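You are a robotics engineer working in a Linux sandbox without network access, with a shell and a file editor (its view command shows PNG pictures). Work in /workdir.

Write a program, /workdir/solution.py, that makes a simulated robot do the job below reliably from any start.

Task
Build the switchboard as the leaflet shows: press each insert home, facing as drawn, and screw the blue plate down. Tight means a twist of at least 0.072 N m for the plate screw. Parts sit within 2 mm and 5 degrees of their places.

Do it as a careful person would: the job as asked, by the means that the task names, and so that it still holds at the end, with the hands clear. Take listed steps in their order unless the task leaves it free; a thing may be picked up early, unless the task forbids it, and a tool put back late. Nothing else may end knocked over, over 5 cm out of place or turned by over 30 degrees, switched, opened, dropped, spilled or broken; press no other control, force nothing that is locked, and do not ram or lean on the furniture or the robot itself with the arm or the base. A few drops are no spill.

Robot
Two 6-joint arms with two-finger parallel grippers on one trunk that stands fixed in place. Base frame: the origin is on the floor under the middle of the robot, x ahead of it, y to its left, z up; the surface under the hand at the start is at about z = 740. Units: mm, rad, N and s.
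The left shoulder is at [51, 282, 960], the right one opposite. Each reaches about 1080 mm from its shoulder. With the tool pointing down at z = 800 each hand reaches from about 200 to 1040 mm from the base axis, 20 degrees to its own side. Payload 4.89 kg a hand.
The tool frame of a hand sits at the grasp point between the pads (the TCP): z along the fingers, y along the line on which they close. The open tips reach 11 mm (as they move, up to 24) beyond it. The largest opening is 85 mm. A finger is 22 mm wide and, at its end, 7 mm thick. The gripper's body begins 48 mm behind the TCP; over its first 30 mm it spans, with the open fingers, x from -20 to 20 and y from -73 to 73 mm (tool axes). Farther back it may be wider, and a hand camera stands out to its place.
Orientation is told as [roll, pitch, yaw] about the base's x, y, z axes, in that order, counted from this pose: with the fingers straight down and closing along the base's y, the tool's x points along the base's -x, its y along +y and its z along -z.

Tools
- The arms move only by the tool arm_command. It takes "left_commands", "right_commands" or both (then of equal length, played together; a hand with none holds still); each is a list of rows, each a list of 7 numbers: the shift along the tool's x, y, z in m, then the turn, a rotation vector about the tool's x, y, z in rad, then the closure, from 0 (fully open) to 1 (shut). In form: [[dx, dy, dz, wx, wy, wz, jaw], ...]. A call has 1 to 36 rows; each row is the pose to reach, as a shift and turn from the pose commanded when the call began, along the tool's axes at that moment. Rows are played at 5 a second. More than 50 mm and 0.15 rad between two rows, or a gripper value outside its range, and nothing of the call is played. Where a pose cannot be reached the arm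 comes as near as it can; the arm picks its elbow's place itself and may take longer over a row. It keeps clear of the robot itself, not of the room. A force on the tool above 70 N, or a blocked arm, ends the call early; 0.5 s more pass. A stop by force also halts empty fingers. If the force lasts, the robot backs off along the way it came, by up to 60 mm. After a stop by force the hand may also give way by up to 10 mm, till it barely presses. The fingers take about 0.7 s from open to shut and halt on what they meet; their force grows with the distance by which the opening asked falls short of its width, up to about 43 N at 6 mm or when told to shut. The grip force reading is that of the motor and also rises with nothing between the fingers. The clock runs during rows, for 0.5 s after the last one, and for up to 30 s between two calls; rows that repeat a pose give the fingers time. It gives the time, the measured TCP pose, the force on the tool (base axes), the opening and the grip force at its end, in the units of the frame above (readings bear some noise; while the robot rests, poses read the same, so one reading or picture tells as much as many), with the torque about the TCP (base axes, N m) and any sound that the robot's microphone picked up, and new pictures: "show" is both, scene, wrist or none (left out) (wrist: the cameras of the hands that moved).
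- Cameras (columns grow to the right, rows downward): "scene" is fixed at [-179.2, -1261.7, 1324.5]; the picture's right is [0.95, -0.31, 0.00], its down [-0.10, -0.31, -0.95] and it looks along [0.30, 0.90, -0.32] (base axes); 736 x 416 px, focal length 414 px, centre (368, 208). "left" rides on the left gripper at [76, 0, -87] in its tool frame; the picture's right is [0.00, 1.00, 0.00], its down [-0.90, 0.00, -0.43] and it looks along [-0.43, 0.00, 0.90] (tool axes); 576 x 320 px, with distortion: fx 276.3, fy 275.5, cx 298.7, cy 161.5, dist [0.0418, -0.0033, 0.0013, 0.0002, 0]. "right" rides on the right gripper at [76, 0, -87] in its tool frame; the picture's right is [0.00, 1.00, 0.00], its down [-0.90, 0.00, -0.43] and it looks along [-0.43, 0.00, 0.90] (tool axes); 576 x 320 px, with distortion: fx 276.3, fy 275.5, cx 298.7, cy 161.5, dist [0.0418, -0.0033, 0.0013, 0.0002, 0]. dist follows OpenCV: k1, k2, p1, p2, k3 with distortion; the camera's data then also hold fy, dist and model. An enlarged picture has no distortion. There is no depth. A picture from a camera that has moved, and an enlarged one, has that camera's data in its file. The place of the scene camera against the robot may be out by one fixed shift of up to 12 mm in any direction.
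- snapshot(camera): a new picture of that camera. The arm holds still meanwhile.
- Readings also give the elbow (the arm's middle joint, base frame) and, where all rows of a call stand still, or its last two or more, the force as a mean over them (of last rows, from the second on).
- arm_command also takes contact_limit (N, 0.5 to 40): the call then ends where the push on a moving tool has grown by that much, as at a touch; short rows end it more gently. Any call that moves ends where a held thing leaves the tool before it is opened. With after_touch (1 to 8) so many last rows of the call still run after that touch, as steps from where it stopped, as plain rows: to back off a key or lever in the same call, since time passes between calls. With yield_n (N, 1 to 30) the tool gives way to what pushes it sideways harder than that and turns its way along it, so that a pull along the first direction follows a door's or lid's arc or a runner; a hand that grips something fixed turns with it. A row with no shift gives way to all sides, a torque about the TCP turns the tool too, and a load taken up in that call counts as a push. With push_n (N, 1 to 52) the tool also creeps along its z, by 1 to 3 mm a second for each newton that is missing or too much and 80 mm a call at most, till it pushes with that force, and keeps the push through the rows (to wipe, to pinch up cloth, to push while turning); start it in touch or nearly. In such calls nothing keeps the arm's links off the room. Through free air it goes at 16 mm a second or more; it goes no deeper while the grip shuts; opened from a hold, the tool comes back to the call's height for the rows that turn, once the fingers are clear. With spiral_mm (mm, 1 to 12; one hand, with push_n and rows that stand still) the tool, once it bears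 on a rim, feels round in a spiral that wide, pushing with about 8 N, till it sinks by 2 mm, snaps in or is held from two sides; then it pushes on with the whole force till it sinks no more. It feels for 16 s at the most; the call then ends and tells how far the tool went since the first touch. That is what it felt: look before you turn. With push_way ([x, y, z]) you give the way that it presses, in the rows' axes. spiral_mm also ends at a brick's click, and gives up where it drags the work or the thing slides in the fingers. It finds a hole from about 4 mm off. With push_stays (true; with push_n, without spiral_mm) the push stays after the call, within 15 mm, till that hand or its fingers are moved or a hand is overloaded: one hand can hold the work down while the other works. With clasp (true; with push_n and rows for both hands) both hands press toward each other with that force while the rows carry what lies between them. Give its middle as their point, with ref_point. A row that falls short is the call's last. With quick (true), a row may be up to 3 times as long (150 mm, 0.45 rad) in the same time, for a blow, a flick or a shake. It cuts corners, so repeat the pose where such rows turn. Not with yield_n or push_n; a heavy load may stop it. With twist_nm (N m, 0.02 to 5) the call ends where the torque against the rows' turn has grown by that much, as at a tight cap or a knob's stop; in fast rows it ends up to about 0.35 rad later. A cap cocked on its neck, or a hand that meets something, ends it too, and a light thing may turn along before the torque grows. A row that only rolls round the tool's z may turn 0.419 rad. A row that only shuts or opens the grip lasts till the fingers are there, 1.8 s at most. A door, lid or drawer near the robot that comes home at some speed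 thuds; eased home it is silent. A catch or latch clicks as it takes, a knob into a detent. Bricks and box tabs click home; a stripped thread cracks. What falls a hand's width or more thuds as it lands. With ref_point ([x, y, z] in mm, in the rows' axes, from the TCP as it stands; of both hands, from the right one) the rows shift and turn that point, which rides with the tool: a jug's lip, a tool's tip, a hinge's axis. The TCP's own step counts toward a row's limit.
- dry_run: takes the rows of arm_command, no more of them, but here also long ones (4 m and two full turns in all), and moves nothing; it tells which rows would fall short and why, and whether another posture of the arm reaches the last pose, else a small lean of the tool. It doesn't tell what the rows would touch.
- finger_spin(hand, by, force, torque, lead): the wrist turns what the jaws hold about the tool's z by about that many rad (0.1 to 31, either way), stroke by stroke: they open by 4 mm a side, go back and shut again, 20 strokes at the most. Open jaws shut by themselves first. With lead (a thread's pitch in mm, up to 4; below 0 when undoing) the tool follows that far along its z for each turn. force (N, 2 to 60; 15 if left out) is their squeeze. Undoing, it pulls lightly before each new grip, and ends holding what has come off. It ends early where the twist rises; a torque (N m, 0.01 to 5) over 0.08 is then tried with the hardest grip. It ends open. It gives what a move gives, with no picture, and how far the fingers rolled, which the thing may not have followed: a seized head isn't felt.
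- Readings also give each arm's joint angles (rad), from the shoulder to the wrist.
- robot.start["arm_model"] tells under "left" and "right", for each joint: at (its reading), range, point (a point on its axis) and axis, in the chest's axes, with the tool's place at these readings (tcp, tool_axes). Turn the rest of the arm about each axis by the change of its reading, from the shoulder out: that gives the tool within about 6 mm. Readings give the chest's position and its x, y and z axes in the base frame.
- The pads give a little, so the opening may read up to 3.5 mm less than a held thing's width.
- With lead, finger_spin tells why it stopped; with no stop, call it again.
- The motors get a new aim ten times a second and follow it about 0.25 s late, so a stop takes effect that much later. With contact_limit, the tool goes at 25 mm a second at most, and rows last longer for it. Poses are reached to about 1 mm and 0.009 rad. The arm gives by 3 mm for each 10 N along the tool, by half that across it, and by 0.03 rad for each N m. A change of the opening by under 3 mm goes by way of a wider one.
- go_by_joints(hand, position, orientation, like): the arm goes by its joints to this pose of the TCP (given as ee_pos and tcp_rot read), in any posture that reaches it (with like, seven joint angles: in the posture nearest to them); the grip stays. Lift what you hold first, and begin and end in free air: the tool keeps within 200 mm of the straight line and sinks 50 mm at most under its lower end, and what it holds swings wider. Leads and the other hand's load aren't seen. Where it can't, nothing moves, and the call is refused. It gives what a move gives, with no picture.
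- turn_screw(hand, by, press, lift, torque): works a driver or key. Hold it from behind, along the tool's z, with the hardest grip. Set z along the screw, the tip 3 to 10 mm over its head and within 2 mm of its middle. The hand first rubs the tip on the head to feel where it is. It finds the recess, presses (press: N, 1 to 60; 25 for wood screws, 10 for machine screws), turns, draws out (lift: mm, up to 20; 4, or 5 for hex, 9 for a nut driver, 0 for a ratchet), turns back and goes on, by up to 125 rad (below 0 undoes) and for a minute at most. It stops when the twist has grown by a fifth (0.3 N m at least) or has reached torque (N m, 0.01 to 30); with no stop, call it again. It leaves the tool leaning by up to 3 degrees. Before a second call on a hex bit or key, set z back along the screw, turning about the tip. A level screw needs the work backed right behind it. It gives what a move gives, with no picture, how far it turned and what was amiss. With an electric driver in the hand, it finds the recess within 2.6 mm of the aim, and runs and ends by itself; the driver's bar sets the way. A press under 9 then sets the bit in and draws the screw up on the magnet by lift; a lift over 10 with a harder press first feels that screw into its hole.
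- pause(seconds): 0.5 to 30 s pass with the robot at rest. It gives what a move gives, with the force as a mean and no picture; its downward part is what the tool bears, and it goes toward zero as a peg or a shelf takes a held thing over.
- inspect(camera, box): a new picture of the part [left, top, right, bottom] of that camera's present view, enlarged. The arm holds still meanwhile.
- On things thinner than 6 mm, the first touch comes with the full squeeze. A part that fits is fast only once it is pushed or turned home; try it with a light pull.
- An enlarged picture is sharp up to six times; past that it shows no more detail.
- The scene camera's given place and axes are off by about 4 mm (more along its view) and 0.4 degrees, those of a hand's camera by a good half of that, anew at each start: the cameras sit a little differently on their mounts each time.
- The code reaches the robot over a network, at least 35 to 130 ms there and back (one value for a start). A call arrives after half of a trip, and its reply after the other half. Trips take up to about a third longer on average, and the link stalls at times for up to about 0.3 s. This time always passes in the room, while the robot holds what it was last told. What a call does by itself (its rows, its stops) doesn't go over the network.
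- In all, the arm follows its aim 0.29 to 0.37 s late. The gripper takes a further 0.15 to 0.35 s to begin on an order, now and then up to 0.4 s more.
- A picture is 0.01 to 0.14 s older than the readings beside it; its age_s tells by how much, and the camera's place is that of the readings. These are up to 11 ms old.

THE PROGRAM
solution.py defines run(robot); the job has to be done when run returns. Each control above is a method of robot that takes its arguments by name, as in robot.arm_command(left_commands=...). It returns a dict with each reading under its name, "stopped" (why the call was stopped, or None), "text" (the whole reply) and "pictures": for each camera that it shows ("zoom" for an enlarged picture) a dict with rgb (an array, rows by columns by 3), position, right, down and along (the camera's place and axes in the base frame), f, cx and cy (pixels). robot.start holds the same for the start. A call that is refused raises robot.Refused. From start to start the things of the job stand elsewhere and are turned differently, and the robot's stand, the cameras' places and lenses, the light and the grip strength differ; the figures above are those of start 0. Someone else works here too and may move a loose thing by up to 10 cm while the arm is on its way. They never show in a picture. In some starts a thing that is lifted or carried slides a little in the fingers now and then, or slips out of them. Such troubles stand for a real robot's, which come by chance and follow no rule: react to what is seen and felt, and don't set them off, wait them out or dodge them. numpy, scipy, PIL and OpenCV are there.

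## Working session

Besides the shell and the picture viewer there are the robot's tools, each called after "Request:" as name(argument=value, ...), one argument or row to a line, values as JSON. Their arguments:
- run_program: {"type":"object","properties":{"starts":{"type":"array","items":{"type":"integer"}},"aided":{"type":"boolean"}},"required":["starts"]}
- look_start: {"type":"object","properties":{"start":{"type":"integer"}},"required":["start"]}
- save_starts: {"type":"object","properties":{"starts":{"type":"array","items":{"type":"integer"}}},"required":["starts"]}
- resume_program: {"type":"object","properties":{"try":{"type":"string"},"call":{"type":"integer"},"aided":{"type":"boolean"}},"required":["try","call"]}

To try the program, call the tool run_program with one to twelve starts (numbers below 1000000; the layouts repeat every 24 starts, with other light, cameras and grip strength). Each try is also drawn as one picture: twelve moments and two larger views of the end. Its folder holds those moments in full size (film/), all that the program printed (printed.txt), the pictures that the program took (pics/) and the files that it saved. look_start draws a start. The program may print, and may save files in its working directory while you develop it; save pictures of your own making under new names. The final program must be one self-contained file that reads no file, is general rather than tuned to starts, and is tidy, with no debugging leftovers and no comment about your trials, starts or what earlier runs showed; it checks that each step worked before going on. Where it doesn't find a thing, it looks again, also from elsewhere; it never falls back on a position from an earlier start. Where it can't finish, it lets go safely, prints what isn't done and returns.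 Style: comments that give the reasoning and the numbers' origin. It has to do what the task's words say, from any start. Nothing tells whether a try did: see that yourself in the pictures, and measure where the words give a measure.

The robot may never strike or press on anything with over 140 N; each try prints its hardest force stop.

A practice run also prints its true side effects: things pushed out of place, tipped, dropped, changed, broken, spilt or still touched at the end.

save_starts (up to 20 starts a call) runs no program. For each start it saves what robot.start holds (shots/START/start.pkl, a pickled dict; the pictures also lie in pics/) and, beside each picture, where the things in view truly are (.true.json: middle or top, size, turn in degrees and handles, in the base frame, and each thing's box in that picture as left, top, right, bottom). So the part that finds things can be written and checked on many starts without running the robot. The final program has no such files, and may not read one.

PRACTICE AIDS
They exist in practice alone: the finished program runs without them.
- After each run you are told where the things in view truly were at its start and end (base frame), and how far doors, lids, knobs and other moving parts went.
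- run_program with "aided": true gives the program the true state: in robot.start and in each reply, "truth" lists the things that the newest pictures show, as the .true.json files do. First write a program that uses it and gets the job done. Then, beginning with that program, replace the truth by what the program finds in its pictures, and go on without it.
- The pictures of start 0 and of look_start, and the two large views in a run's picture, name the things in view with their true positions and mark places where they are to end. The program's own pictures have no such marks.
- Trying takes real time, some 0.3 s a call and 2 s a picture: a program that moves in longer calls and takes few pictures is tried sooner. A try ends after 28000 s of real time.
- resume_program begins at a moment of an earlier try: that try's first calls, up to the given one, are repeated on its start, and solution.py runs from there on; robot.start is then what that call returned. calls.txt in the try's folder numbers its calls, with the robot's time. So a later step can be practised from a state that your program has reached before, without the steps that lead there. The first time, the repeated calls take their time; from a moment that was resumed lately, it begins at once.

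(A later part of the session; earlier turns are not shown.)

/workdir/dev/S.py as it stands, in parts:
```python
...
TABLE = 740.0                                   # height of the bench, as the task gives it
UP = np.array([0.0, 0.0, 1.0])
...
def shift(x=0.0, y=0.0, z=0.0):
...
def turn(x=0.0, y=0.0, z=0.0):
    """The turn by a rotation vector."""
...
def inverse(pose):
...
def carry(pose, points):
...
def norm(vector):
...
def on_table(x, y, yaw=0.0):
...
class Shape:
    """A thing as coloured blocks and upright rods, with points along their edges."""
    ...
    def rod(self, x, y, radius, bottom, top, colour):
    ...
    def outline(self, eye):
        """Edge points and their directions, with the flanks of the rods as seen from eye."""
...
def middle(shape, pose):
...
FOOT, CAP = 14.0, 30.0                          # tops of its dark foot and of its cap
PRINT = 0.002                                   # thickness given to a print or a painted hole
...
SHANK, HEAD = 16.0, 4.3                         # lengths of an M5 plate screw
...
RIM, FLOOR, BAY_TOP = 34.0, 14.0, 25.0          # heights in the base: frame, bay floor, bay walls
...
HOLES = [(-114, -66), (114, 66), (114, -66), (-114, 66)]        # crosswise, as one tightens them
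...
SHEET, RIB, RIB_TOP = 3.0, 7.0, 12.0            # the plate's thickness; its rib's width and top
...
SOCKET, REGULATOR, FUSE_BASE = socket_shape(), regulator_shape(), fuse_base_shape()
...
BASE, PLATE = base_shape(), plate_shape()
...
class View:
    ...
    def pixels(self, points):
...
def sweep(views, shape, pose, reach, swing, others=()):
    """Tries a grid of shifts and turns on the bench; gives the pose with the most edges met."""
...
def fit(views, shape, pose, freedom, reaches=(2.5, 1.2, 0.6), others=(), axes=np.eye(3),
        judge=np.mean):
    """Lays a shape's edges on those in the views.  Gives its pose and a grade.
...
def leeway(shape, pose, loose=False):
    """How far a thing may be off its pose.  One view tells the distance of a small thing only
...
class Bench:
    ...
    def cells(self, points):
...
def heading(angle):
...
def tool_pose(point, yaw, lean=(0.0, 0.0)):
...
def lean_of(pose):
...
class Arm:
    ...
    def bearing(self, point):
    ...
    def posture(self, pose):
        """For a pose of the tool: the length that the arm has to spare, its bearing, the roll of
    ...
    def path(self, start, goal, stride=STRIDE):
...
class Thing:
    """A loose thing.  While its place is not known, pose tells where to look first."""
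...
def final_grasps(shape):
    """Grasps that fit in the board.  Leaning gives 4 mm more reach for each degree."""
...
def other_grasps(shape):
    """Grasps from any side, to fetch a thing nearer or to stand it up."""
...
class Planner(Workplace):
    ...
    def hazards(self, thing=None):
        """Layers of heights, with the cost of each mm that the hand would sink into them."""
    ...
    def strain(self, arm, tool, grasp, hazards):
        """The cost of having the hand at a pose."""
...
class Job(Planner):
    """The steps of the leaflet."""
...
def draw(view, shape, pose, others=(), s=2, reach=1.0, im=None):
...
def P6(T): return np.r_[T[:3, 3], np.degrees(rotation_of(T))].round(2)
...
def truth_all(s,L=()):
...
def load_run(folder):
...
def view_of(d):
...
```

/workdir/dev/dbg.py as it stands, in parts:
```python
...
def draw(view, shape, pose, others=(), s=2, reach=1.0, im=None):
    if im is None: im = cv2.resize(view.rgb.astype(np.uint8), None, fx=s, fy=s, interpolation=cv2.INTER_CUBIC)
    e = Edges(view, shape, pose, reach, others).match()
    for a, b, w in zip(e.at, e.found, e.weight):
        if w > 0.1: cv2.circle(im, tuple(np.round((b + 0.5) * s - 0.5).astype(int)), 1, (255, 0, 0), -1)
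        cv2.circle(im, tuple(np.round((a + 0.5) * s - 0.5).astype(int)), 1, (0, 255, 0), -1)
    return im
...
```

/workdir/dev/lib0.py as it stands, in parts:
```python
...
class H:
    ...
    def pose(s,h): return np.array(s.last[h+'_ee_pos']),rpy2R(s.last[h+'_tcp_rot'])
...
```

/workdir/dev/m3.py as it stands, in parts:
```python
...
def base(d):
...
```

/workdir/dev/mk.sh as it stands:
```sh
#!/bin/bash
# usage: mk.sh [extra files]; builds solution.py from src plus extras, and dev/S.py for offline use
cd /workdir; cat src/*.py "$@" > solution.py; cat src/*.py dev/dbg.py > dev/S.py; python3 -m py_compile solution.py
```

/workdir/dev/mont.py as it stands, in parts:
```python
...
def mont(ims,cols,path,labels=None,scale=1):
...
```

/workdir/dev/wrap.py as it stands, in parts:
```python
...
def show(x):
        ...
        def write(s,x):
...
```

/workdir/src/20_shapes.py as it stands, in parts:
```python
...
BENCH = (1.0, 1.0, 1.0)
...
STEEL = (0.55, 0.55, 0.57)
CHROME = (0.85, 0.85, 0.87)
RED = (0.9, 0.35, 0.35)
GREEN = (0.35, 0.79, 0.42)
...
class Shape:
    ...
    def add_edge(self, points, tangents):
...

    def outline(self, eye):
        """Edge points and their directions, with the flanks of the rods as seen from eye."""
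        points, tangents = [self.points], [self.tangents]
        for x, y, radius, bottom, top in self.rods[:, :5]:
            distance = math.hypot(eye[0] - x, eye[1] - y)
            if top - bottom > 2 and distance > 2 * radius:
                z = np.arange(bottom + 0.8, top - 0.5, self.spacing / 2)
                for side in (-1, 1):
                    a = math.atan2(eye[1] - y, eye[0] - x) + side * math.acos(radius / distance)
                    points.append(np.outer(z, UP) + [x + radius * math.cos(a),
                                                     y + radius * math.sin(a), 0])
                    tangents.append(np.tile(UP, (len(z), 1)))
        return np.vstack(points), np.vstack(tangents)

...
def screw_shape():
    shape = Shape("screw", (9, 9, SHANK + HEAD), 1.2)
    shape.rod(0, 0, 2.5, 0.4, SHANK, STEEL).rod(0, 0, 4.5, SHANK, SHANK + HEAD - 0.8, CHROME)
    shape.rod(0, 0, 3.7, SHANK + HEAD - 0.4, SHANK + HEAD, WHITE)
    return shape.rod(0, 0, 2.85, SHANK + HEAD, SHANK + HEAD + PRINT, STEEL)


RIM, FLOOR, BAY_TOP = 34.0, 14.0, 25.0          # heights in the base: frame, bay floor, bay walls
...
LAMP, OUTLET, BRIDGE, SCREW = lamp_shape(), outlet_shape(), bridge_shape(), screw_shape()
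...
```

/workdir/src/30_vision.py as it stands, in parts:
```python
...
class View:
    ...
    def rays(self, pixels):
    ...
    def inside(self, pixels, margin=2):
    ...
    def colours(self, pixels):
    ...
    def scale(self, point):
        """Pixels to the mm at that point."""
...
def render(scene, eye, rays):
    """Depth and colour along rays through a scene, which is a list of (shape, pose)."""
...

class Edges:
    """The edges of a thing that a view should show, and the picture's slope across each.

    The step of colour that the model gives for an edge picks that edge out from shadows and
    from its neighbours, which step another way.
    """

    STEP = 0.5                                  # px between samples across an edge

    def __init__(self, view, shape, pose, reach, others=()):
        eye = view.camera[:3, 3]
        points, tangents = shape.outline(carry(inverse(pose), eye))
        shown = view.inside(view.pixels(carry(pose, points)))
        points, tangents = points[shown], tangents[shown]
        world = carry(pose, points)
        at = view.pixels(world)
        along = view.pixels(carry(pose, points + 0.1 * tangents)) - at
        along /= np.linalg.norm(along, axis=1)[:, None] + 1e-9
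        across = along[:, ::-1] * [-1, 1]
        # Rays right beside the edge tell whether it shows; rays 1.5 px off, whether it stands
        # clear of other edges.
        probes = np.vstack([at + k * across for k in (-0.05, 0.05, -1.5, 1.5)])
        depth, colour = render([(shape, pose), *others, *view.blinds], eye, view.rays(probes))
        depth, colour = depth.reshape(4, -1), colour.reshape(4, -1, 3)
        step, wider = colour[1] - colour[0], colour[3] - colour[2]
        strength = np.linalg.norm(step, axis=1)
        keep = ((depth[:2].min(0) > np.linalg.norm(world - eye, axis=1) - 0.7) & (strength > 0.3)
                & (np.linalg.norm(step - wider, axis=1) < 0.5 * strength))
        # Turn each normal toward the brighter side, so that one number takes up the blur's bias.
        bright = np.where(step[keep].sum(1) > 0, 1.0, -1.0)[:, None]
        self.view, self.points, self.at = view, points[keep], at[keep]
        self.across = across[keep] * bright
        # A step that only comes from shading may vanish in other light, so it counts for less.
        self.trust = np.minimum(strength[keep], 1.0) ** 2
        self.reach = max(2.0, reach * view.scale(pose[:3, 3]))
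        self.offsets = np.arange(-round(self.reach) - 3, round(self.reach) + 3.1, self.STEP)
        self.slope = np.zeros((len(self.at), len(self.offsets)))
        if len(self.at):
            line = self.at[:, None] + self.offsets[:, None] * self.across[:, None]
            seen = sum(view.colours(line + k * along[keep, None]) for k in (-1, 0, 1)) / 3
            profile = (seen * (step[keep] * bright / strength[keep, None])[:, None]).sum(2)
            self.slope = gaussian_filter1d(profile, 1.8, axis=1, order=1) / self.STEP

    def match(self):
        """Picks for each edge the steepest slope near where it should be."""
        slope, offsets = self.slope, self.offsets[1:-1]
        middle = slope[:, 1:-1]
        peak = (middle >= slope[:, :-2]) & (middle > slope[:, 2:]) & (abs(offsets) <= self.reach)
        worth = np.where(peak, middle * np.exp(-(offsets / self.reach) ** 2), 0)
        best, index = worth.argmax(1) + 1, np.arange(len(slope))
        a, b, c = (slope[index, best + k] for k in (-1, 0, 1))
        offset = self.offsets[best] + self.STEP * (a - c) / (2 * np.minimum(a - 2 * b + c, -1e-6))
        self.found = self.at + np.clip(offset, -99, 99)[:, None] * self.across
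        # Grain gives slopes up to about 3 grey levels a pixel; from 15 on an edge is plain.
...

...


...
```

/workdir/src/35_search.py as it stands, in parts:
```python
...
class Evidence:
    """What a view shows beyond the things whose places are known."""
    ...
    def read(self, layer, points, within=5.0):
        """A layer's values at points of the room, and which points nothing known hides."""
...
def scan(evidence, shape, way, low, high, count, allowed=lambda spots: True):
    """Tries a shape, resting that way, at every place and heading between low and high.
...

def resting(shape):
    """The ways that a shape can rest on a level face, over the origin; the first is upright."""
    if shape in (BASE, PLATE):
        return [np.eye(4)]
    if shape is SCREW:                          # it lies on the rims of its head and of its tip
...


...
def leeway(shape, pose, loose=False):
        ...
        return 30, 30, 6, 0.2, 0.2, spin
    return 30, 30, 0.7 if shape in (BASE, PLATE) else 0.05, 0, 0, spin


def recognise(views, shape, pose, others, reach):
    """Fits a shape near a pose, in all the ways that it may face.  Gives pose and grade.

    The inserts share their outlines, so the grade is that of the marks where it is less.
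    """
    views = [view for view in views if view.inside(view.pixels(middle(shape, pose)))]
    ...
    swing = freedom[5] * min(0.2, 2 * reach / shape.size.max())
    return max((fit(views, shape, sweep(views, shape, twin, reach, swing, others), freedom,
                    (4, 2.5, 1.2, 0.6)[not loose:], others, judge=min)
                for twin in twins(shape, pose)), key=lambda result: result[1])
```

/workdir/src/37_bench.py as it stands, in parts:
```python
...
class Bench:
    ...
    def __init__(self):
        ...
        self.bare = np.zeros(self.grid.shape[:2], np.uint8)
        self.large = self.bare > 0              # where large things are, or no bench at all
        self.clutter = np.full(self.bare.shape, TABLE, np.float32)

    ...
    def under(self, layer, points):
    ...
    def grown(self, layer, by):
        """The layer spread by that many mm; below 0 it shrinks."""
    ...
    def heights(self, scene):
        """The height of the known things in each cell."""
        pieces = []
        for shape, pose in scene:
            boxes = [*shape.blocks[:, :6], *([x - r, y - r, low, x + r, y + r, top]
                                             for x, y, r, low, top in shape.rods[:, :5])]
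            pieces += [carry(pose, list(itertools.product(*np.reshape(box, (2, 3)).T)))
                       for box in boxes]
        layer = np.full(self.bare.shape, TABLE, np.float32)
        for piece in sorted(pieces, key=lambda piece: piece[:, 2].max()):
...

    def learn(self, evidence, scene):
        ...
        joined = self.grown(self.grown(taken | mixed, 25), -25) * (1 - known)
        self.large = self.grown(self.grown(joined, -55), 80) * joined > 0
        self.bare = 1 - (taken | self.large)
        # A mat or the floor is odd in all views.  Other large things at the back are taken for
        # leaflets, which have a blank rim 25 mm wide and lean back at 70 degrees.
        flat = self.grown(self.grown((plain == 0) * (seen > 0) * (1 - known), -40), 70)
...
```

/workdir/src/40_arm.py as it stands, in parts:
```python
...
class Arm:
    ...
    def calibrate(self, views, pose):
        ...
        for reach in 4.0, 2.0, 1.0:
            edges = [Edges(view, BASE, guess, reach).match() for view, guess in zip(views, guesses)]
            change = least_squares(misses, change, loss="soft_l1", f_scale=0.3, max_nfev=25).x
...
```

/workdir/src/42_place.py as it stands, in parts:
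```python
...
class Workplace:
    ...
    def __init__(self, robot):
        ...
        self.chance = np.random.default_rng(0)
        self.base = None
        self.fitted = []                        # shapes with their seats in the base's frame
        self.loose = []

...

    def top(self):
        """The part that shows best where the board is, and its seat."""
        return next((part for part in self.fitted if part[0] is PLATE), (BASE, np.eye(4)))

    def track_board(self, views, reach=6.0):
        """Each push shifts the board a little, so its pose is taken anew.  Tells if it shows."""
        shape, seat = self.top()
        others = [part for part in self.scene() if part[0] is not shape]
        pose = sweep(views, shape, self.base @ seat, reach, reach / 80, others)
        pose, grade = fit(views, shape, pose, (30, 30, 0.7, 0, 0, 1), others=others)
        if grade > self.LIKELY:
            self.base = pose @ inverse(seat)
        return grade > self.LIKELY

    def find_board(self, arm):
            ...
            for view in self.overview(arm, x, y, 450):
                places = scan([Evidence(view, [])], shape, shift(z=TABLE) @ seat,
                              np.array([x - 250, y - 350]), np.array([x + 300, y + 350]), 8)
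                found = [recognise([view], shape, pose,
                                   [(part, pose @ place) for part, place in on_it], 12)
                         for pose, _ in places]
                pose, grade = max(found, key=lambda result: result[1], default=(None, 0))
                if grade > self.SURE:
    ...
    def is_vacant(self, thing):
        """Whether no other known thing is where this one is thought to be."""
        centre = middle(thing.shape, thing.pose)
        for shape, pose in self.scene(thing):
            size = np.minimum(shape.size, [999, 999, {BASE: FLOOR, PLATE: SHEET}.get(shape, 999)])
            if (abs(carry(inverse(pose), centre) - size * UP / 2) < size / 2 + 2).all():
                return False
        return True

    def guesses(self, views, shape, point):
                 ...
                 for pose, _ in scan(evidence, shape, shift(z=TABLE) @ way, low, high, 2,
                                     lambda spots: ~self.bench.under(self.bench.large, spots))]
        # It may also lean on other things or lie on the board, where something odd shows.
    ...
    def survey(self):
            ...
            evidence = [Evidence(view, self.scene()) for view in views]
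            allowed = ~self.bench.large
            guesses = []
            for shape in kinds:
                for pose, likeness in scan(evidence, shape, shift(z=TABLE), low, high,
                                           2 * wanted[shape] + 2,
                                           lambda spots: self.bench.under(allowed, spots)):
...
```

```bash
cd /workdir && cat > dev/t22.py <<'E'
import sys; sys.path.insert(0,'dev')
from S import *
class R:
    Refused=Exception
def job(s):
    r=R(); r.start=pickle.load(open('shots/%d/start.pkl'%s,'rb')); j=Job(r); T=truth_all(s)
    j.base=[p for a,p in T if a is BASE][0]; j.loose=[Thing(a,p) for a,p in T if a is not BASE]
    c=j.bench.cells(j.base[:3,3]); j.bench.bare[c[1]-150:c[1]+250,c[0]-100:c[0]+100]=1
    return j
j=job(6); t=[t for t in j.loose if t.shape is REGULATOR][0]; print(P6(t.pose),j.arms[0].roll_limit)
for a in j.arms:
    L=sorted([(a.posture(t.pose@g.tool)[0],norm(lean_of(t.pose@g.tool)),a.posture(t.pose@g.tool)[2],j.strain(a,t.pose@g.tool,g,j.hazards(t)),g.toll) for g in other_grasps(REGULATOR) if norm(lean_of(t.pose@g.tool))<1.25 and abs((t.pose@g.tool)[2,1])<.1])[::-1]
    print(a.side,a.bearing(t.pose[:3,3]),np.array(L[:24:3]))
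j=job(20); t=[t for t in j.loose if t.shape is PLATE][0]
for a in j.arms[:1]:
    for g in final_grasps(PLATE):
        print('%.1f'%norm(lean_of(g.tool)),np.array(a.posture(t.pose@g.tool)[:3]),np.array(a.posture(j.base@shift(z=RIM)@g.tool)[:3]))
a=j.arms[0]
for x,y in HOLES[0],HOLES[3]:
    p=carry(j.base,[x,y,RIM+SHEET+.7]); b=a.bearing(p)
    print(p,b,[ (lean,[int(a.posture(tool_pose(p,b+d,lean*heading(b+d))@shift(z=-24+11*math.tan(lean)))[0]) for d in (-.9,-.6,-.3,0,.3,.6,.9)]) for lean in (.2,.3,.4,.5)])
E
python3 dev/t22.py
```

```text
[1056.   34.  740.   -0.   -0. -169.] 3.05433
right 0.4275197424175104 [[  6.18   1.05   3.07    inf   0.71]
 [  3.46   0.87  -0.09    inf   0.81]
 [-11.     1.05   3.07    inf   0.15]
 [-14.58   0.87  -0.09    inf   0.15]
 [-16.8    0.7    3.04    inf   0.7 ]
 [-18.69   0.87  -0.09    inf   0.  ]
 [-23.58   1.22   3.09    inf   0.  ]
 [-29.24   0.7   -0.1     inf   0.15]]
left -0.36990250504851235 [[  1.71   0.87   0.37    inf   0.81]
 [  0.15   1.05  -2.84    inf   0.71]
 [-13.3    0.7    0.41    inf   0.7 ]
 [-13.32   0.87  -2.78    inf   0.15]
 [-16.77   0.87   0.36    inf   0.  ]
 [-17.9    1.05  -2.85    inf   0.  ]
 [-26.37   1.22   0.21    inf   0.15]
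 [-26.56   0.7   -2.73    inf   0.  ]]
0.3 [155.57  -0.18   0.11] [-35.48   0.12  -2.95]
0.3 [155.57  -0.18  -3.04] [-35.48   0.12   0.19]
0.2 [131.44  -0.18   0.1 ] [-6.81  0.11 -2.94]
0.2 [131.44  -0.18  -3.04] [-6.81  0.11  0.2 ]
0.1 [105.69  -0.17   0.1 ] [21.79  0.1  -2.93]
0.1 [105.69  -0.17  -3.04] [21.79  0.1   0.21]
0.0 [78.72 -0.17  0.1 ] [50.02  0.1  -2.92]
0.0 [78.72 -0.17 -3.04] [50.02  0.1   0.22]
0.1 [50.72 -0.17  0.1 ] [77.3   0.09 -2.92]
0.1 [50.72 -0.17 -3.05] [77.3   0.09  0.22]
0.2 [22.19 -0.16  0.09] [103.56   0.08  -2.92]
0.2 [22.19 -0.16 -3.05] [103.56   0.08   0.23]
0.3 [-6.53 -0.16  0.09] [128.4    0.08  -2.91]
0.3 [-6.53 -0.16 -3.05] [128.4    0.08   0.23]
[ 993.03 -105.    777.7 ] 0.32565735233730714 [(0.2, [-29, -19, -12, -9, -11, -18, -29]), (0.3, [-15, 0, 10, 14, 11, 1, -14]), (0.4, [-2, 17, 31, 36, 32, 19, 0]), (0.5, [8, 32, 48, 55, 51, 36, 11])]
[1033.82 -230.54  777.7 ] 0.1922317738367276 [(0.2, [-37, -26, -19, -17, -19, -26, -37]), (0.3, [-22, -7, 3, 6, 3, -6, -22]), (0.4, [-9, 10, 23, 28, 24, 12, -8]), (0.5, [1, 25, 41, 47, 43, 28, 4])]
```

```bash
cd /workdir && python3 dev/t19.py 20; cat > dev/t23.py <<'E'
import sys; sys.path.insert(0,'dev')
import S
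from S import *
D=[]
for run,L in (('020_start0',[(19,648.4,-156.8,1),(21,684.6,28.3,1),(23,652.9,99.9,0),(25,673.8,229.3,0)]),('020_start1',[(19,450.6,27.6,1),(21,512,82.1,1),(23,435.2,-218.3,1),(25,599.1,-276.8,1)]),('020_start4',[(21,577.4,136.4,1),(23,456,-175.9,1),(25,466.7,-145.1,1),(27,665,60.8,0),(29,741.5,100.8,0)])):
    V=load_run('runs/'+run)
    for n,x,y,t in L: D.append(([view_of(V[n]),view_of(V[n+1])],on_table(x+2,y-2),t))
def mk(side,top,ring,rec,r,shank):
    s=Shape("screw",(9,9,SHANK+HEAD),1.2); g=lambda v:(v,v,v*1.02)
    s.rod(0,0,2.5,0.4,SHANK,g(shank)).rod(0,0,4.5,SHANK,SHANK+HEAD-0.8,g(side))
    s.rod(0,0,3.7,SHANK+HEAD-0.4,SHANK+HEAD,g(ring)); return s.rod(0,0,r,SHANK+HEAD,SHANK+HEAD+PRINT,g(rec))
for a in (.85,0,1.07,.55,2.85,.55),(1,0,1.07,.55,2.85,.55),(1,0,1.07,.45,2.85,.55),(1.1,0,1.1,.5,2.85,.55),(1,0,1.07,.45,2.95,.7),(.9,0,1.0,.4,2.85,.55):
    s=mk(*a); S.SCREW=s; out=[]
    for vs,p,t in D:
        q=sweep(vs,s,p,7,0); q,g=fit(vs,s,q,leeway(s,q),judge=lambda x:x)
        out.append('%s%.2f/%.2f'%('*' if t else '',*g))
    print(a,' '.join(out))
E
python3 dev/t23.py
```

```text
20 11s l3.9> r1.2/0.2 l4.3/0.2> r l6.4/0.7> r r5.2/0.5> r r0.9/0.2 r/0.1 r r l2.9> r l2.8> r r0.8/0.2 no arm can get at it r r1.5/0.3 l2.7> r - - | NONE r0.0 r0.0 NONE
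(0.85, 0, 1.07, 0.55, 2.85, 0.55) *0.60/0.56 *0.28/0.28 0.38/0.12 0.27/0.19 *0.55/0.46 *0.56/0.49 *0.51/0.44 *0.77/0.58 *0.60/0.42 *0.46/0.45 *0.36/0.39 0.18/0.22 0.19/0.06
(1, 0, 1.07, 0.55, 2.85, 0.55) *0.62/0.55 *0.38/0.44 0.36/0.12 0.33/0.14 *0.53/0.48 *0.56/0.51 *0.44/0.53 *0.80/0.47 *0.59/0.48 *0.44/0.43 *0.41/0.47 0.18/0.26 0.20/0.08
(1, 0, 1.07, 0.45, 2.85, 0.55) *0.66/0.55 *0.74/0.45 0.34/0.12 0.33/0.14 *0.56/0.54 *0.44/0.47 *0.46/0.49 *0.83/0.47 *0.54/0.48 *0.40/0.45 *0.39/0.43 0.17/0.24 0.18/0.08
(1.1, 0, 1.1, 0.5, 2.85, 0.55) *0.64/0.51 *0.74/0.48 0.34/0.11 0.31/0.13 *0.52/0.46 *0.46/0.45 *0.43/0.46 *0.87/0.48 *0.54/0.44 *0.42/0.40 *0.41/0.44 0.17/0.25 0.18/0.08
(1, 0, 1.07, 0.45, 2.95, 0.7) *0.64/0.59 *0.40/0.41 0.33/0.16 0.24/0.20 *0.51/0.60 *0.48/0.49 *0.41/0.55 *0.84/0.42 *0.53/0.48 *0.47/0.48 *0.51/0.56 0.15/0.30 0.16/0.08
(0.9, 0, 1.0, 0.4, 2.85, 0.55) *0.66/0.60 *0.52/0.46 0.37/0.16 0.33/0.15 *0.56/0.57 *0.47/0.48 *0.46/0.51 *0.80/0.47 *0.55/0.52 *0.40/0.50 *0.39/0.43 0.17/0.28 0.18/0.07
```

```bash
cd /workdir && cat >> dev/t23.py <<'E'
from mont import mont
s=mk(.9,0,1.0,.4,2.85,.55); S.SCREW=s; ims=[]
for vs,p,t in D:
    if not t: continue
    q=sweep(vs,s,p,7,0); q,g=fit(vs,s,q,leeway(s,q))
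    for v in vs:
        im=draw(v,s,q,s=3); c=(v.pixels(q[:3,3]+[0,0,12])*3).astype(int); ims.append(im[max(0,c[1]-150):c[1]+150,c[0]-100:c[0]+100])
mont(ims,9,'/tmp/a.png')
E
python3 dev/t23.py >/dev/null
```

```text
(no output)
```

View /tmp/a.png

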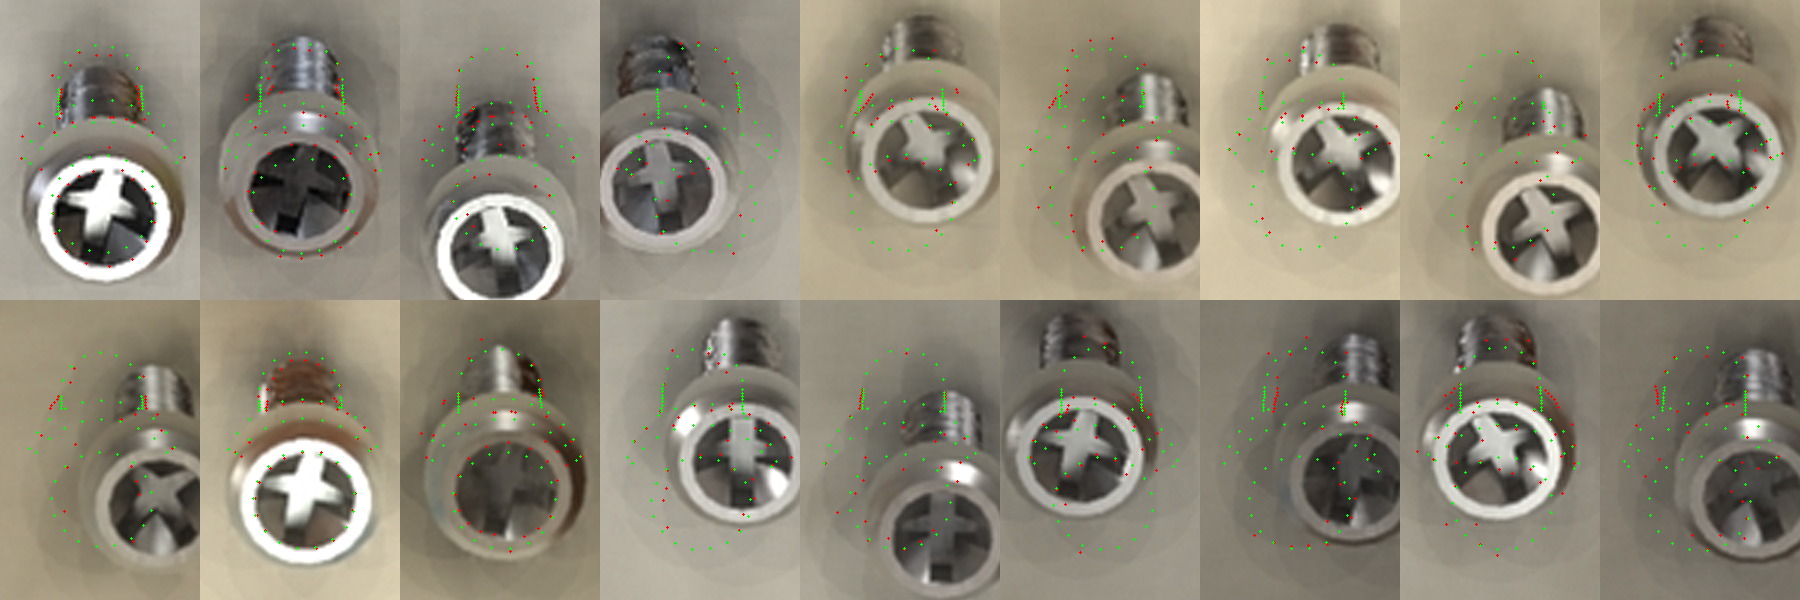

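```bash
cd /workdir && python3 - <<'E'
import re
p='src/30_vision.py'; s=open(p).read()
a=s.index('class Edges:'); 
new='''class Edges:
    """The edges of a thing that a view should show.

    The step of colour that the model gives for an edge picks that edge out from shadows and
    from its neighbours, which step another way.
    """

    STEP = 0.5                                  # px between samples across an edge

    def __init__(self, view, shape, pose, others=()):
        eye = view.camera[:3, 3]
        own_eye = carry(inverse(pose), eye)
        points, tangents = shape.outline(own_eye)
        # Marks lie inside the outline, on faces that look up; they blur when seen at a graze.
        marks = (abs(points[:, :2]) < shape.size[:2] / 2 - 1.2).all(1) & (points[:, 2] > FOOT + 2)
        grazed = (own_eye - points)[:, 2] < 0.3 * np.linalg.norm(own_eye - points, axis=1)
        shown = view.inside(view.pixels(carry(pose, points))) & ~(marks & grazed)
        points, tangents = points[shown], tangents[shown]
        world = carry(pose, points)
        at = view.pixels(world)
        along = view.pixels(carry(pose, points + 0.1 * tangents)) - at
        along /= np.linalg.norm(along, axis=1)[:, None] + 1e-9
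        across = along[:, ::-1] * [-1, 1]
        # Rays right beside the edge tell whether it shows; rays 1.5 px off, whether it stands
        # clear of other edges.
        probes = np.vstack([at + k * across for k in (-0.05, 0.05, -1.5, 1.5)])
        depth, colour = render([(shape, pose), *others, *view.blinds], eye, view.rays(probes))
        depth, colour = depth.reshape(4, -1), colour.reshape(4, -1, 3)
        step, wider = colour[1] - colour[0], colour[3] - colour[2]
        strength = np.linalg.norm(step, axis=1)
        keep = ((depth[:2].min(0) > np.linalg.norm(world - eye, axis=1) - 0.7) & (strength > 0.3)
                & (np.linalg.norm(step - wider, axis=1) < 0.5 * strength))
        # Turn each normal toward the brighter side, so that one number takes up the blur's bias.
        bright = np.where(step[keep].sum(1) > 0, 1.0, -1.0)[:, None]
        self.view, self.scale = view, view.scale(middle(shape, pose))
        self.points, self.marks, self.at = points[keep], marks[shown][keep], at[keep]
        self.across, self.step = across[keep] * bright, step[keep] * bright / strength[keep, None]
        # A step that only comes from shading may vanish in other light, so it counts for less.
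        self.trust = np.minimum(strength[keep], 1.0) ** 2

    def match(self, reach):
        """Picks for each edge the steepest slope within reach of where it should be."""
        self.reach = reach = max(2.0, reach * self.scale)
        self.found, self.weight = self.at, self.trust
        if len(self.at):
            offsets = np.arange(-round(reach) - 3, round(reach) + 3.1, self.STEP)
            line = self.at[:, None] + offsets[:, None] * self.across[:, None]
            along = self.across[:, None, ::-1] * [-1, 1]
            seen = sum(self.view.colours(line + k * along) for k in (-1, 0, 1)) / 3
            slope = gaussian_filter1d((seen * self.step[:, None]).sum(2), 1.8, axis=1,
                                      order=1) / self.STEP
            inner, offsets = slope[:, 1:-1], offsets[1:-1]
            peak = (inner >= slope[:, :-2]) & (inner > slope[:, 2:]) & (abs(offsets) <= reach)
            worth = np.where(peak, inner * np.exp(-(offsets / reach) ** 2), 0)
            best, index = worth.argmax(1), np.arange(len(slope))
            a, b, c = (slope[index, best + k] for k in range(3))
            offset = offsets[best] + self.STEP * (a - c) / (2 * np.minimum(a - 2 * b + c, -1e-6))
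            self.found = self.at + np.clip(offset, -99, 99)[:, None] * self.across
            # Grain gives slopes up to about 3 grey levels a pixel; from 15 on an edge is plain.
            self.weight = np.where(worth.max(1) > 0, np.clip((b - 3) / 12, 0, 1), 0) * self.trust
        return self

    def misses(self, pose):
        return ((self.view.pixels(carry(pose, self.points)) - self.found) * self.across).sum(1)


def nudged(pose, change, axes, pivot):
    """The pose shifted along and turned about the given axes, through the point pivot."""
    return (shift(*(pivot + axes @ change[:3])) @ turn(*(axes @ change[3:6]))
            @ shift(*-pivot) @ pose)


def sweep(views, shape, pose, reach, swing, others=()):
    """Tries a grid of shifts and turns on the bench; gives the pose with the most edges met."""
    pivot, steps = middle(shape, pose), np.linspace(-1, 1, 17 if swing else 41)
    turns = np.linspace(-swing, swing, 7) if swing else [0.0]
    grid = np.array(list(itertools.product(reach * steps, reach * steps, turns)), np.float32)
    votes = np.zeros(len(grid))
    for view in views:
        edges = Edges(view, shape, pose, others)
        some = slice(None, None, len(edges.at) // 120 + 1)
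        if len(edges.at):
            at, moves = edges.at[some], []
            for change in np.eye(6)[[0, 1, 5]] * 0.01:
                moved = carry(nudged(pose, change, np.eye(3), pivot), edges.points[some])
                moves.append((view.pixels(moved) - at) / 0.01)
            spots = np.tensordot(grid, np.float32(moves), 1) + np.float32(at)
            blur = max(0.9, reach / len(steps) * edges.scale)
            smooth = cv2.GaussianBlur(view.rgb, (0, 0), blur) * blur / 2
            slope = sum(np.einsum("gnc,nc->gn", cv2.remap(
                cv2.Sobel(smooth, -1, 1 - axis, axis, ksize=1), spots, None, cv2.INTER_LINEAR),
                np.float32(edges.step * edges.across[:, [axis]])[some]) for axis in (0, 1))
            votes += slope.clip(-8, 20) @ edges.trust[some] * some.step
    # Where the edges leave a way open, the least shift wins.
    x, y, yaw = grid[np.argmax((votes + 1) * (1 - 0.03 * np.hypot(*grid.T[:2]) / reach))]
    return nudged(pose, np.array([x, y, 0, 0, 0, yaw]), np.eye(3), pivot)


def strictly(marks, outline):
    """The inserts share their outlines, so marks that should show and do not spoil the grade."""
    return outline * np.interp(marks, [0, 0.2, 0.45, 0.9], [0, 0.3, 0.8, 1])


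def mildly(marks, outline):
    """For a thing that is known already; the hand's shadow may dim its marks."""
    return (marks + outline) / 2


def fit(views, shape, pose, freedom, reaches=(2.5, 1.2, 0.6), others=(), axes=np.eye(3),
        judge=mildly):
    """Lays a shape's edges on those in the views.  Gives its pose and a grade from 0 to 1.

    freedom is how far it is expected to be off, along and about the axes.  The grade is what
    judge makes of two shares of edges met: that of its marks and that of its outline.
    """
    start, pivot = pose, middle(shape, pose)
    freedom = np.append(freedom, 0.3)           # last: the blur's bias in px
    change = np.zeros(7)
    fine = min(1.0, shape.size.max() / 40)      # a screw's edges lie closer together
    for reach in reaches:
        edges = [Edges(view, shape, pose, others).match(reach * fine) for view in views]
        weight = np.concatenate([[]] + [edge.weight for edge in edges])
        if weight.sum() < 2:
            return pose, 0.0

        def misses(change):
            moved = nudged(start, change * freedom, axes, pivot)
            return np.concatenate([edge.misses(moved) for edge in edges]) - change[6] * freedom[6]

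        slack = max(0.5, edges[0].reach / 5)
        for _ in range(4):                      # Gauss-Newton, with Cauchy weights against strays
            miss = misses(change)
            slopes = np.array([misses(change + 1e-3 * e) - miss for e in np.eye(7)]).T / 1e-3
            weighted = slopes.T * weight / (1 + (miss / slack) ** 2)
            change -= np.linalg.solve(weighted @ slopes + np.eye(7), weighted @ miss + change)
        pose = nudged(start, change * freedom, axes, pivot)
    trust, marks = (np.concatenate([getattr(edge, name) for edge in edges])
                    for name in ("trust", "marks"))
    close = np.concatenate([np.full(len(edge.at), max(1.0, 0.55 * fine * edge.scale))
                            for edge in edges])
    met = trust * (abs(misses(change)) < close) * (weight > 0.15 * trust)
    # Marks that are out of sight count as half met; an outline that is out of sight, as missed.
    return pose, judge((met[marks].sum() + 1) / (trust[marks].sum() + 2),
                       met[~marks].sum() / (trust[~marks].sum() + 1))
'''
open(p,'w').write(s[:a]+new)
p='src/35_search.py'; s=open(p).read()
s=s.replace('judge=min)','judge=strictly)').replace('''    """Fits a shape near a pose, in all the ways that it may face.  Gives pose and grade.

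    The inserts share their outlines, so the grade is that of the marks where it is less.
    """''','''    """Fits a shape near a pose, in all the ways that it may face.  Gives pose and grade."""''')
open(p,'w').write(s)
p='src/40_arm.py'; s=open(p).read()
s=s.replace("edges = [Edges(view, BASE, guess, reach).match() for view, guess in zip(views, guesses)]","edges = [Edges(view, BASE, guess).match(reach) for view, guess in zip(views, guesses)]")
open(p,'w').write(s)
p='dev/dbg.py'; s=open(p).read()
s=s.replace("Edges(view, shape, pose, reach, others).match()","Edges(view, shape, pose, others).match(reach)")
open(p,'w').write(s)
E
dev/mk.sh dev/wrap.py; sed -i 's/judge=lambda x:x/judge=lambda *x:x/' dev/t23.py; python3 dev/t23.py
```

```text
(0.85, 0, 1.07, 0.55, 2.85, 0.55) *0.62/0.53 *0.63/0.55 0.10/0.33 0.23/0.42 *0.88/0.53 *0.66/0.64 *0.61/0.60 *0.72/0.48 *0.91/0.55 *0.94/0.60 *0.88/0.54 0.05/0.18 0.03/0.16
(1, 0, 1.07, 0.55, 2.85, 0.55) *0.66/0.58 *0.64/0.55 0.12/0.36 0.23/0.47 *0.86/0.52 *0.64/0.68 *0.61/0.59 *0.61/0.55 *0.91/0.55 *0.94/0.57 *0.88/0.55 0.06/0.21 0.03/0.18
(1, 0, 1.07, 0.45, 2.85, 0.55) *0.64/0.56 *0.64/0.57 0.11/0.36 0.22/0.47 *0.86/0.52 *0.64/0.68 *0.61/0.59 *0.61/0.55 *0.92/0.55 *0.94/0.56 *0.89/0.55 0.06/0.23 0.03/0.18
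(1.1, 0, 1.1, 0.5, 2.85, 0.55) *0.64/0.57 *0.64/0.57 0.11/0.35 0.22/0.46 *0.86/0.53 *0.64/0.69 *0.61/0.62 *0.61/0.56 *0.92/0.56 *0.94/0.57 *0.89/0.56 0.06/0.21 0.03/0.18
(1, 0, 1.07, 0.45, 2.95, 0.7) *0.64/0.48 *0.69/0.57 0.14/0.35 0.22/0.45 *0.86/0.52 *0.64/0.62 *0.64/0.55 *0.78/0.35 *0.92/0.50 *0.94/0.57 *0.86/0.53 0.06/0.20 0.03/0.17
(0.9, 0, 1.0, 0.4, 2.85, 0.55) *0.64/0.52 *0.64/0.56 0.11/0.36 0.25/0.47 *0.86/0.51 *0.64/0.64 *0.61/0.58 *0.69/0.47 *0.92/0.50 *0.94/0.57 *0.89/0.52 0.06/0.19 0.03/0.17
```

View /tmp/a.png

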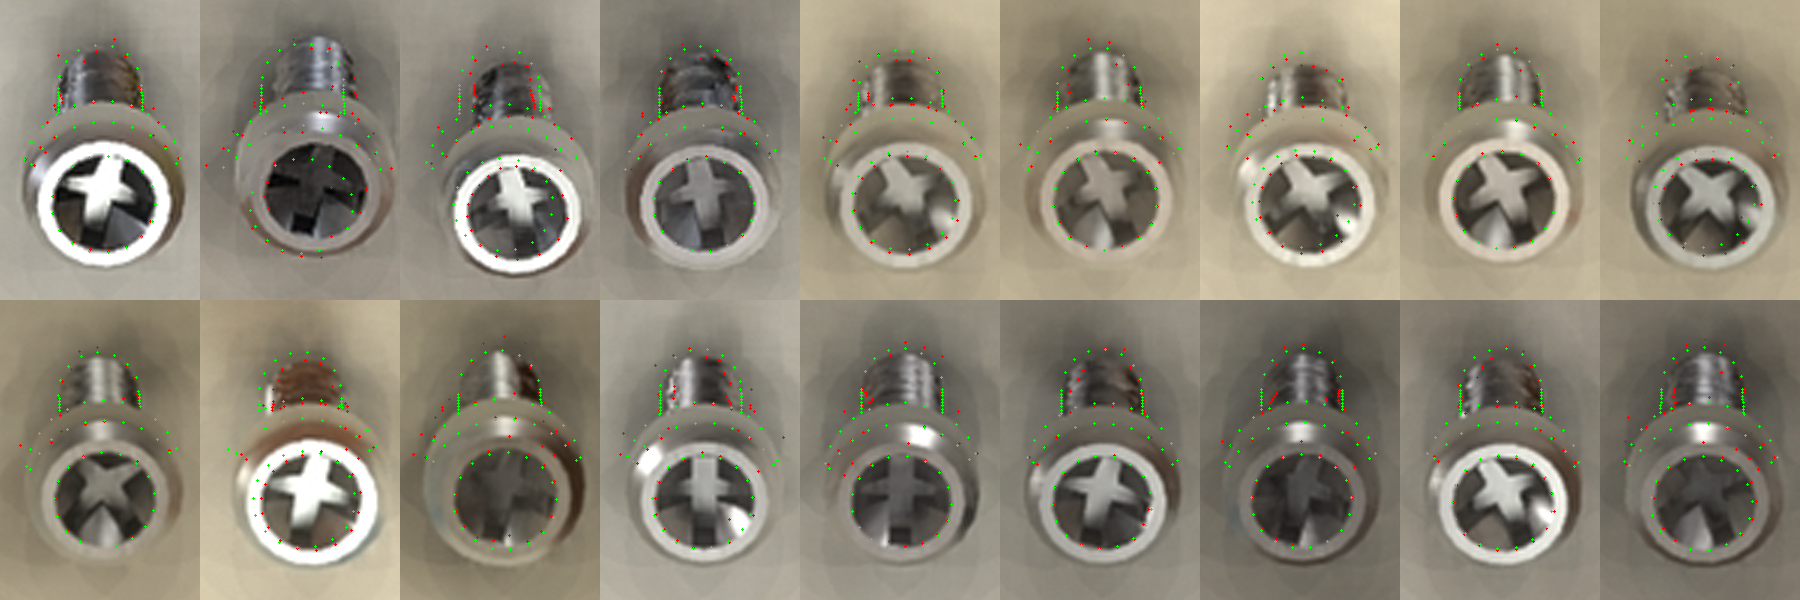

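```bash
cd /workdir && python3 - <<'E'
def sub(p,*pairs):
    s=open(p).read()
    for a,b in zip(pairs[::2],pairs[1::2]):
        assert s.count(a)==1,(p,a,s.count(a)); s=s.replace(a,b)
    open(p,'w').write(s)
open('dev/sub.py','w').write('''def sub(p,*pairs):
    s=open(p).read()
    for a,b in zip(pairs[::2],pairs[1::2]):
        assert s.count(a)==1,(p,a,s.count(a)); s=s.replace(a,b)
    open(p,'w').write(s)
''')
sub('src/20_shapes.py',
'''    def outline(self, eye):''','''    def merge(self, part, offset):
        """Takes in another shape, shifted by offset."""
        x, y, z = offset
        self.blocks = np.vstack([self.blocks, part.blocks + [x, y, z, x, y, z, 0, 0, 0]])
        self.rods = np.vstack([self.rods, part.rods + [x, y, 0, z, z, 0, 0, 0]])
        self.add_edge(part.points + offset, part.tangents)

    def boxes(self):
        """The lowest and the highest corner of each block and rod."""
        return np.reshape([*self.blocks[:, :6], *([x - r, y - r, low, x + r, y + r, top]
                                                  for x, y, r, low, top in self.rods[:, :5])],
                          (-1, 2, 3))

    def outline(self, eye):''',
'''    shape.rod(0, 0, 2.5, 0.4, SHANK, STEEL).rod(0, 0, 4.5, SHANK, SHANK + HEAD - 0.8, CHROME)''',
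'''    shape.rod(0, 0, 2.4, 0.9, SHANK, STEEL).rod(0, 0, 4.5, SHANK, SHANK + HEAD - 0.8, BENCH)''',
'''Shape("screw", (9, 9, SHANK + HEAD), 1.2)''','''Shape("screw", (9, 9, SHANK + HEAD), 1.2)      # its head mirrors the bench''',
'''CHROME = (0.85, 0.85, 0.87)
''','')
sub('src/30_vision.py','fine = min(1.0, shape.size.max() / 40) ','fine = min(1.0, shape.size.max() / 30) ')
sub('src/35_search.py',
'''    if shape in (BASE, PLATE):
        return [np.eye(4)]''','''    if is_flat(shape):
        return [np.eye(4)]''',
'''def resting(shape):''','''def is_flat(shape):
    return shape.size[0] == BASE.size[0]


def resting(shape):''',
'0.7 if shape in (BASE, PLATE) else','0.7 if is_flat(shape) else',
'''    return max((fit(views, shape, sweep(views, shape, twin, reach, swing, others), freedom,
                    (4, 2.5, 1.2, 0.6)[not loose:], others, judge=strictly)''',
'''    judge = mildly if shape is SCREW else strictly
    return max((fit(views, shape, sweep(views, shape, twin, reach, swing, others), freedom,
                    (4, 2.5, 1.2, 0.6)[not loose:], others, judge=judge)''')
sub('src/37_bench.py',
'''        self.large = self.bare > 0              # where large things are, or no bench at all
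''','''        self.open = self.bare == 0              # where there is mostly bare bench near by
''',
'''        pieces = []
        for shape, pose in scene:
            boxes = [*shape.blocks[:, :6], *([x - r, y - r, low, x + r, y + r, top]
                                             for x, y, r, low, top in shape.rods[:, :5])]
            pieces += [carry(pose, list(itertools.product(*np.reshape(box, (2, 3)).T)))
                       for box in boxes]
''','''        pieces = [carry(pose, list(itertools.product(*box.T)))
                  for shape, pose in scene for box in shape.boxes()]
''',
'''        self.large = self.grown(self.grown(joined, -55), 80) * joined > 0
        self.bare = 1 - (taken | self.large)
''','''        large = self.grown(self.grown(joined, -55), 80) * joined
        self.bare = 1 - (taken | large)
        self.open = (cv2.blur(np.float32(taken), (20, 20)) < 0.3) & (self.grown(large, -40) == 0)
''')
sub('src/42_place.py',
'''        self.base = None
        self.fitted = []                        # shapes with their seats in the base's frame
''','''        self.base = None                        # the base's pose
        self.fitted = []                        # shapes with their seats in the base's frame
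''',
'''    def top(self):
        """The part that shows best where the board is, and its seat."""
        return next((part for part in self.fitted if part[0] is PLATE), (BASE, np.eye(4)))
''','''    def board_shape(self):
        """The base with all that is in it, as one shape."""
        board = Shape("board", BASE.size)
        for shape, seat in (BASE, np.eye(4)), *self.fitted:
            board.merge(shape, seat[:3, 3])
        return board
''',
'''        shape, seat = self.top()
        others = [part for part in self.scene() if part[0] is not shape]
        pose = sweep(views, shape, self.base @ seat, reach, reach / 80, others)
        pose, grade = fit(views, shape, pose, (30, 30, 0.7, 0, 0, 1), others=others)
        if grade > self.LIKELY:
            self.base = pose @ inverse(seat)
''','''        board, others = self.board_shape(), self.scene()[len(self.board()):]
        pose = sweep(views, board, self.base, reach, reach / 80, others)
        pose, grade = fit(views, board, pose, (3, 3, 0.7, 0, 0, 0.03), others=others)
        if grade > self.LIKELY:
            self.base = pose
''',
'''        shape, seat = self.top()
        on_it = [(part, inverse(seat) @ place) for part, place in self.fitted if part is not shape]
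''','''        board = self.board_shape()
''',
'''                places = scan([Evidence(view, [])], shape, shift(z=TABLE) @ seat,
                              np.array([x - 250, y - 350]), np.array([x + 300, y + 350]), 8)
                found = [recognise([view], shape, pose,
                                   [(part, pose @ place) for part, place in on_it], 12)
                         for pose, _ in places]
''','''                places = scan([Evidence(view, [])], board, shift(z=TABLE),
                              np.array([x - 250, y - 350]), np.array([x + 300, y + 350]), 8)
                found = [recognise([view], board, pose, [], 12) for pose, _ in places]
''',
'''                    self.base = pose @ inverse(seat)
                    return
''','''                    self.base = pose
                    return
''',
'''        """Whether no other known thing is where this one is thought to be."""
        centre = middle(thing.shape, thing.pose)
        for shape, pose in self.scene(thing):
            size = np.minimum(shape.size, [999, 999, {BASE: FLOOR, PLATE: SHEET}.get(shape, 999)])
            if (abs(carry(inverse(pose), centre) - size * UP / 2) < size / 2 + 2).all():
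                return False
        return True
''','''        """Whether the thing, less a skin of 3 mm, is clear of the bench and of known things."""
        core = []
        for low, high in thing.shape.boxes():
            if high[2] - low[2] > 1:
                skin = np.minimum(3, (high - low) / 2)
                core += itertools.product(*np.linspace(low + skin, high - skin, 3).T)
        core = carry(thing.pose, core)
        for shape, pose in self.scene(thing):
            points, boxes = carry(inverse(pose), core)[:, None], shape.boxes()
            if ((points > boxes[:, 0]) & (points < boxes[:, 1])).all(2).any():
                return False
        return core[:, 2].min() > TABLE - 1.5
''',
'''                                     lambda spots: ~self.bench.under(self.bench.large, spots))]''',
'''                                     lambda spots: self.bench.under(self.bench.open, spots))]''',
'''            allowed = ~self.bench.large
''','''            allowed = self.bench.open & (self.bench.grown(self.bench.heights(self.scene()), 10)
                                         <= TABLE)
''',
'2 * wanted[shape] + 2,','2 * wanted[shape] + 4,')
E
dev/mk.sh dev/wrap.py; cat dev/t16.py
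```

```text
import sys; sys.path.insert(0,'dev')
from S import *
from mont import mont
BY={s.name:s for s in NAMES.values()}; INV={v:k for k,v in NAMES.items()}
ims=[];lab=[]; chance=np.random.default_rng(0); B=Bench()
for s in map(int,sys.argv[1:]):
    L=pickle.load(open('runs/019_start%s/log.pkl'%s,'rb')); T=truth_all(s,L)
    D=[d for n,d in L if n=='drop']; C=[d for n,d in L if n=='close']
    for i in range(0,len(D),3):
        sh=BY[D[i]['shape']]; hint=D[i]['hint']; V=[load_view(d) for d in D[i:i+3]]
        old=[c for c in C if c['shape']==sh.name][0]['pose']
        T=[t for t in T if not(t[0] is sh and gap(t[1],old)[0]<3)]
        tr=[t for t in D[i]['truth'] if t['name']==INV[sh] and all(norm(np.array(t['centre'][:2])-p[:2,3])>3 for a,p in T if a is sh)]
        b,g=recognise(V,BASE,T[0][1],[],8); 
        if g>0.5: T[0]=(BASE,b)
        t0=time.time(); ev=[Evidence(v,T) for v in V]; out=[]
        for way in resting(sh):
            for p,c in scan(ev,sh,shift(z=TABLE)@way,hint[:2]-150,hint[:2]+150,2): out.append((*recognise(V,sh,p,T,4),'s%.2f'%c))
        t1=time.time()
        if max([o[1] for o in out]+[0])<0.6:
            H=cv2.dilate(B.heights(T),disc(3)); spots=grid_of(hint[:2]-150,hint[:2]+150,4,TABLE); spots[...,2]=B.under(H,spots)
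            odd=seen=0
            for e in ev:
                o,f=e.read(e.odd,spots+UP*min(sh.size)/2); odd=odd+o*f; seen=seen+f
            sp=spots[odd>0.6*seen+0.1]
            if len(sp):
                for p in breed(ev,sh,sp,chance): out.append((*recognise(V,sh,p,T,3,True),'b'))
        out.sort(key=lambda o:-o[1])
        print(s,sh.name[:8],tr and tr[0]['centre'],'%.1f %.1f'%(t1-t0,time.time()-t1),[(o[2],round(o[1],2),*map(int,middle(sh,o[0])),int(math.degrees(tilt_of(o[0])))) for o in out[:3]])
        p=out[0][0]; T.append((sh,p))
        c=np.array(tr[0]['centre']) if tr else middle(sh,p)
        for v in V[:2]:
            im=draw(v,sh,p,[],s=2); u=(v.pixels(c)*2).astype(int); im=cv2.copyMakeBorder(im,70,70,70,70,0); u=u.clip(0,[1151,639]); ims.append(im[u[1]:u[1]+140,u[0]:u[0]+140]); lab.append('%d %s %.2f'%(s,sh.name[:4],out[0][1]))
mont(ims,10,'v/%s.png'%('a' if sys.argv[1]=='0' else 'b'),lab)
```

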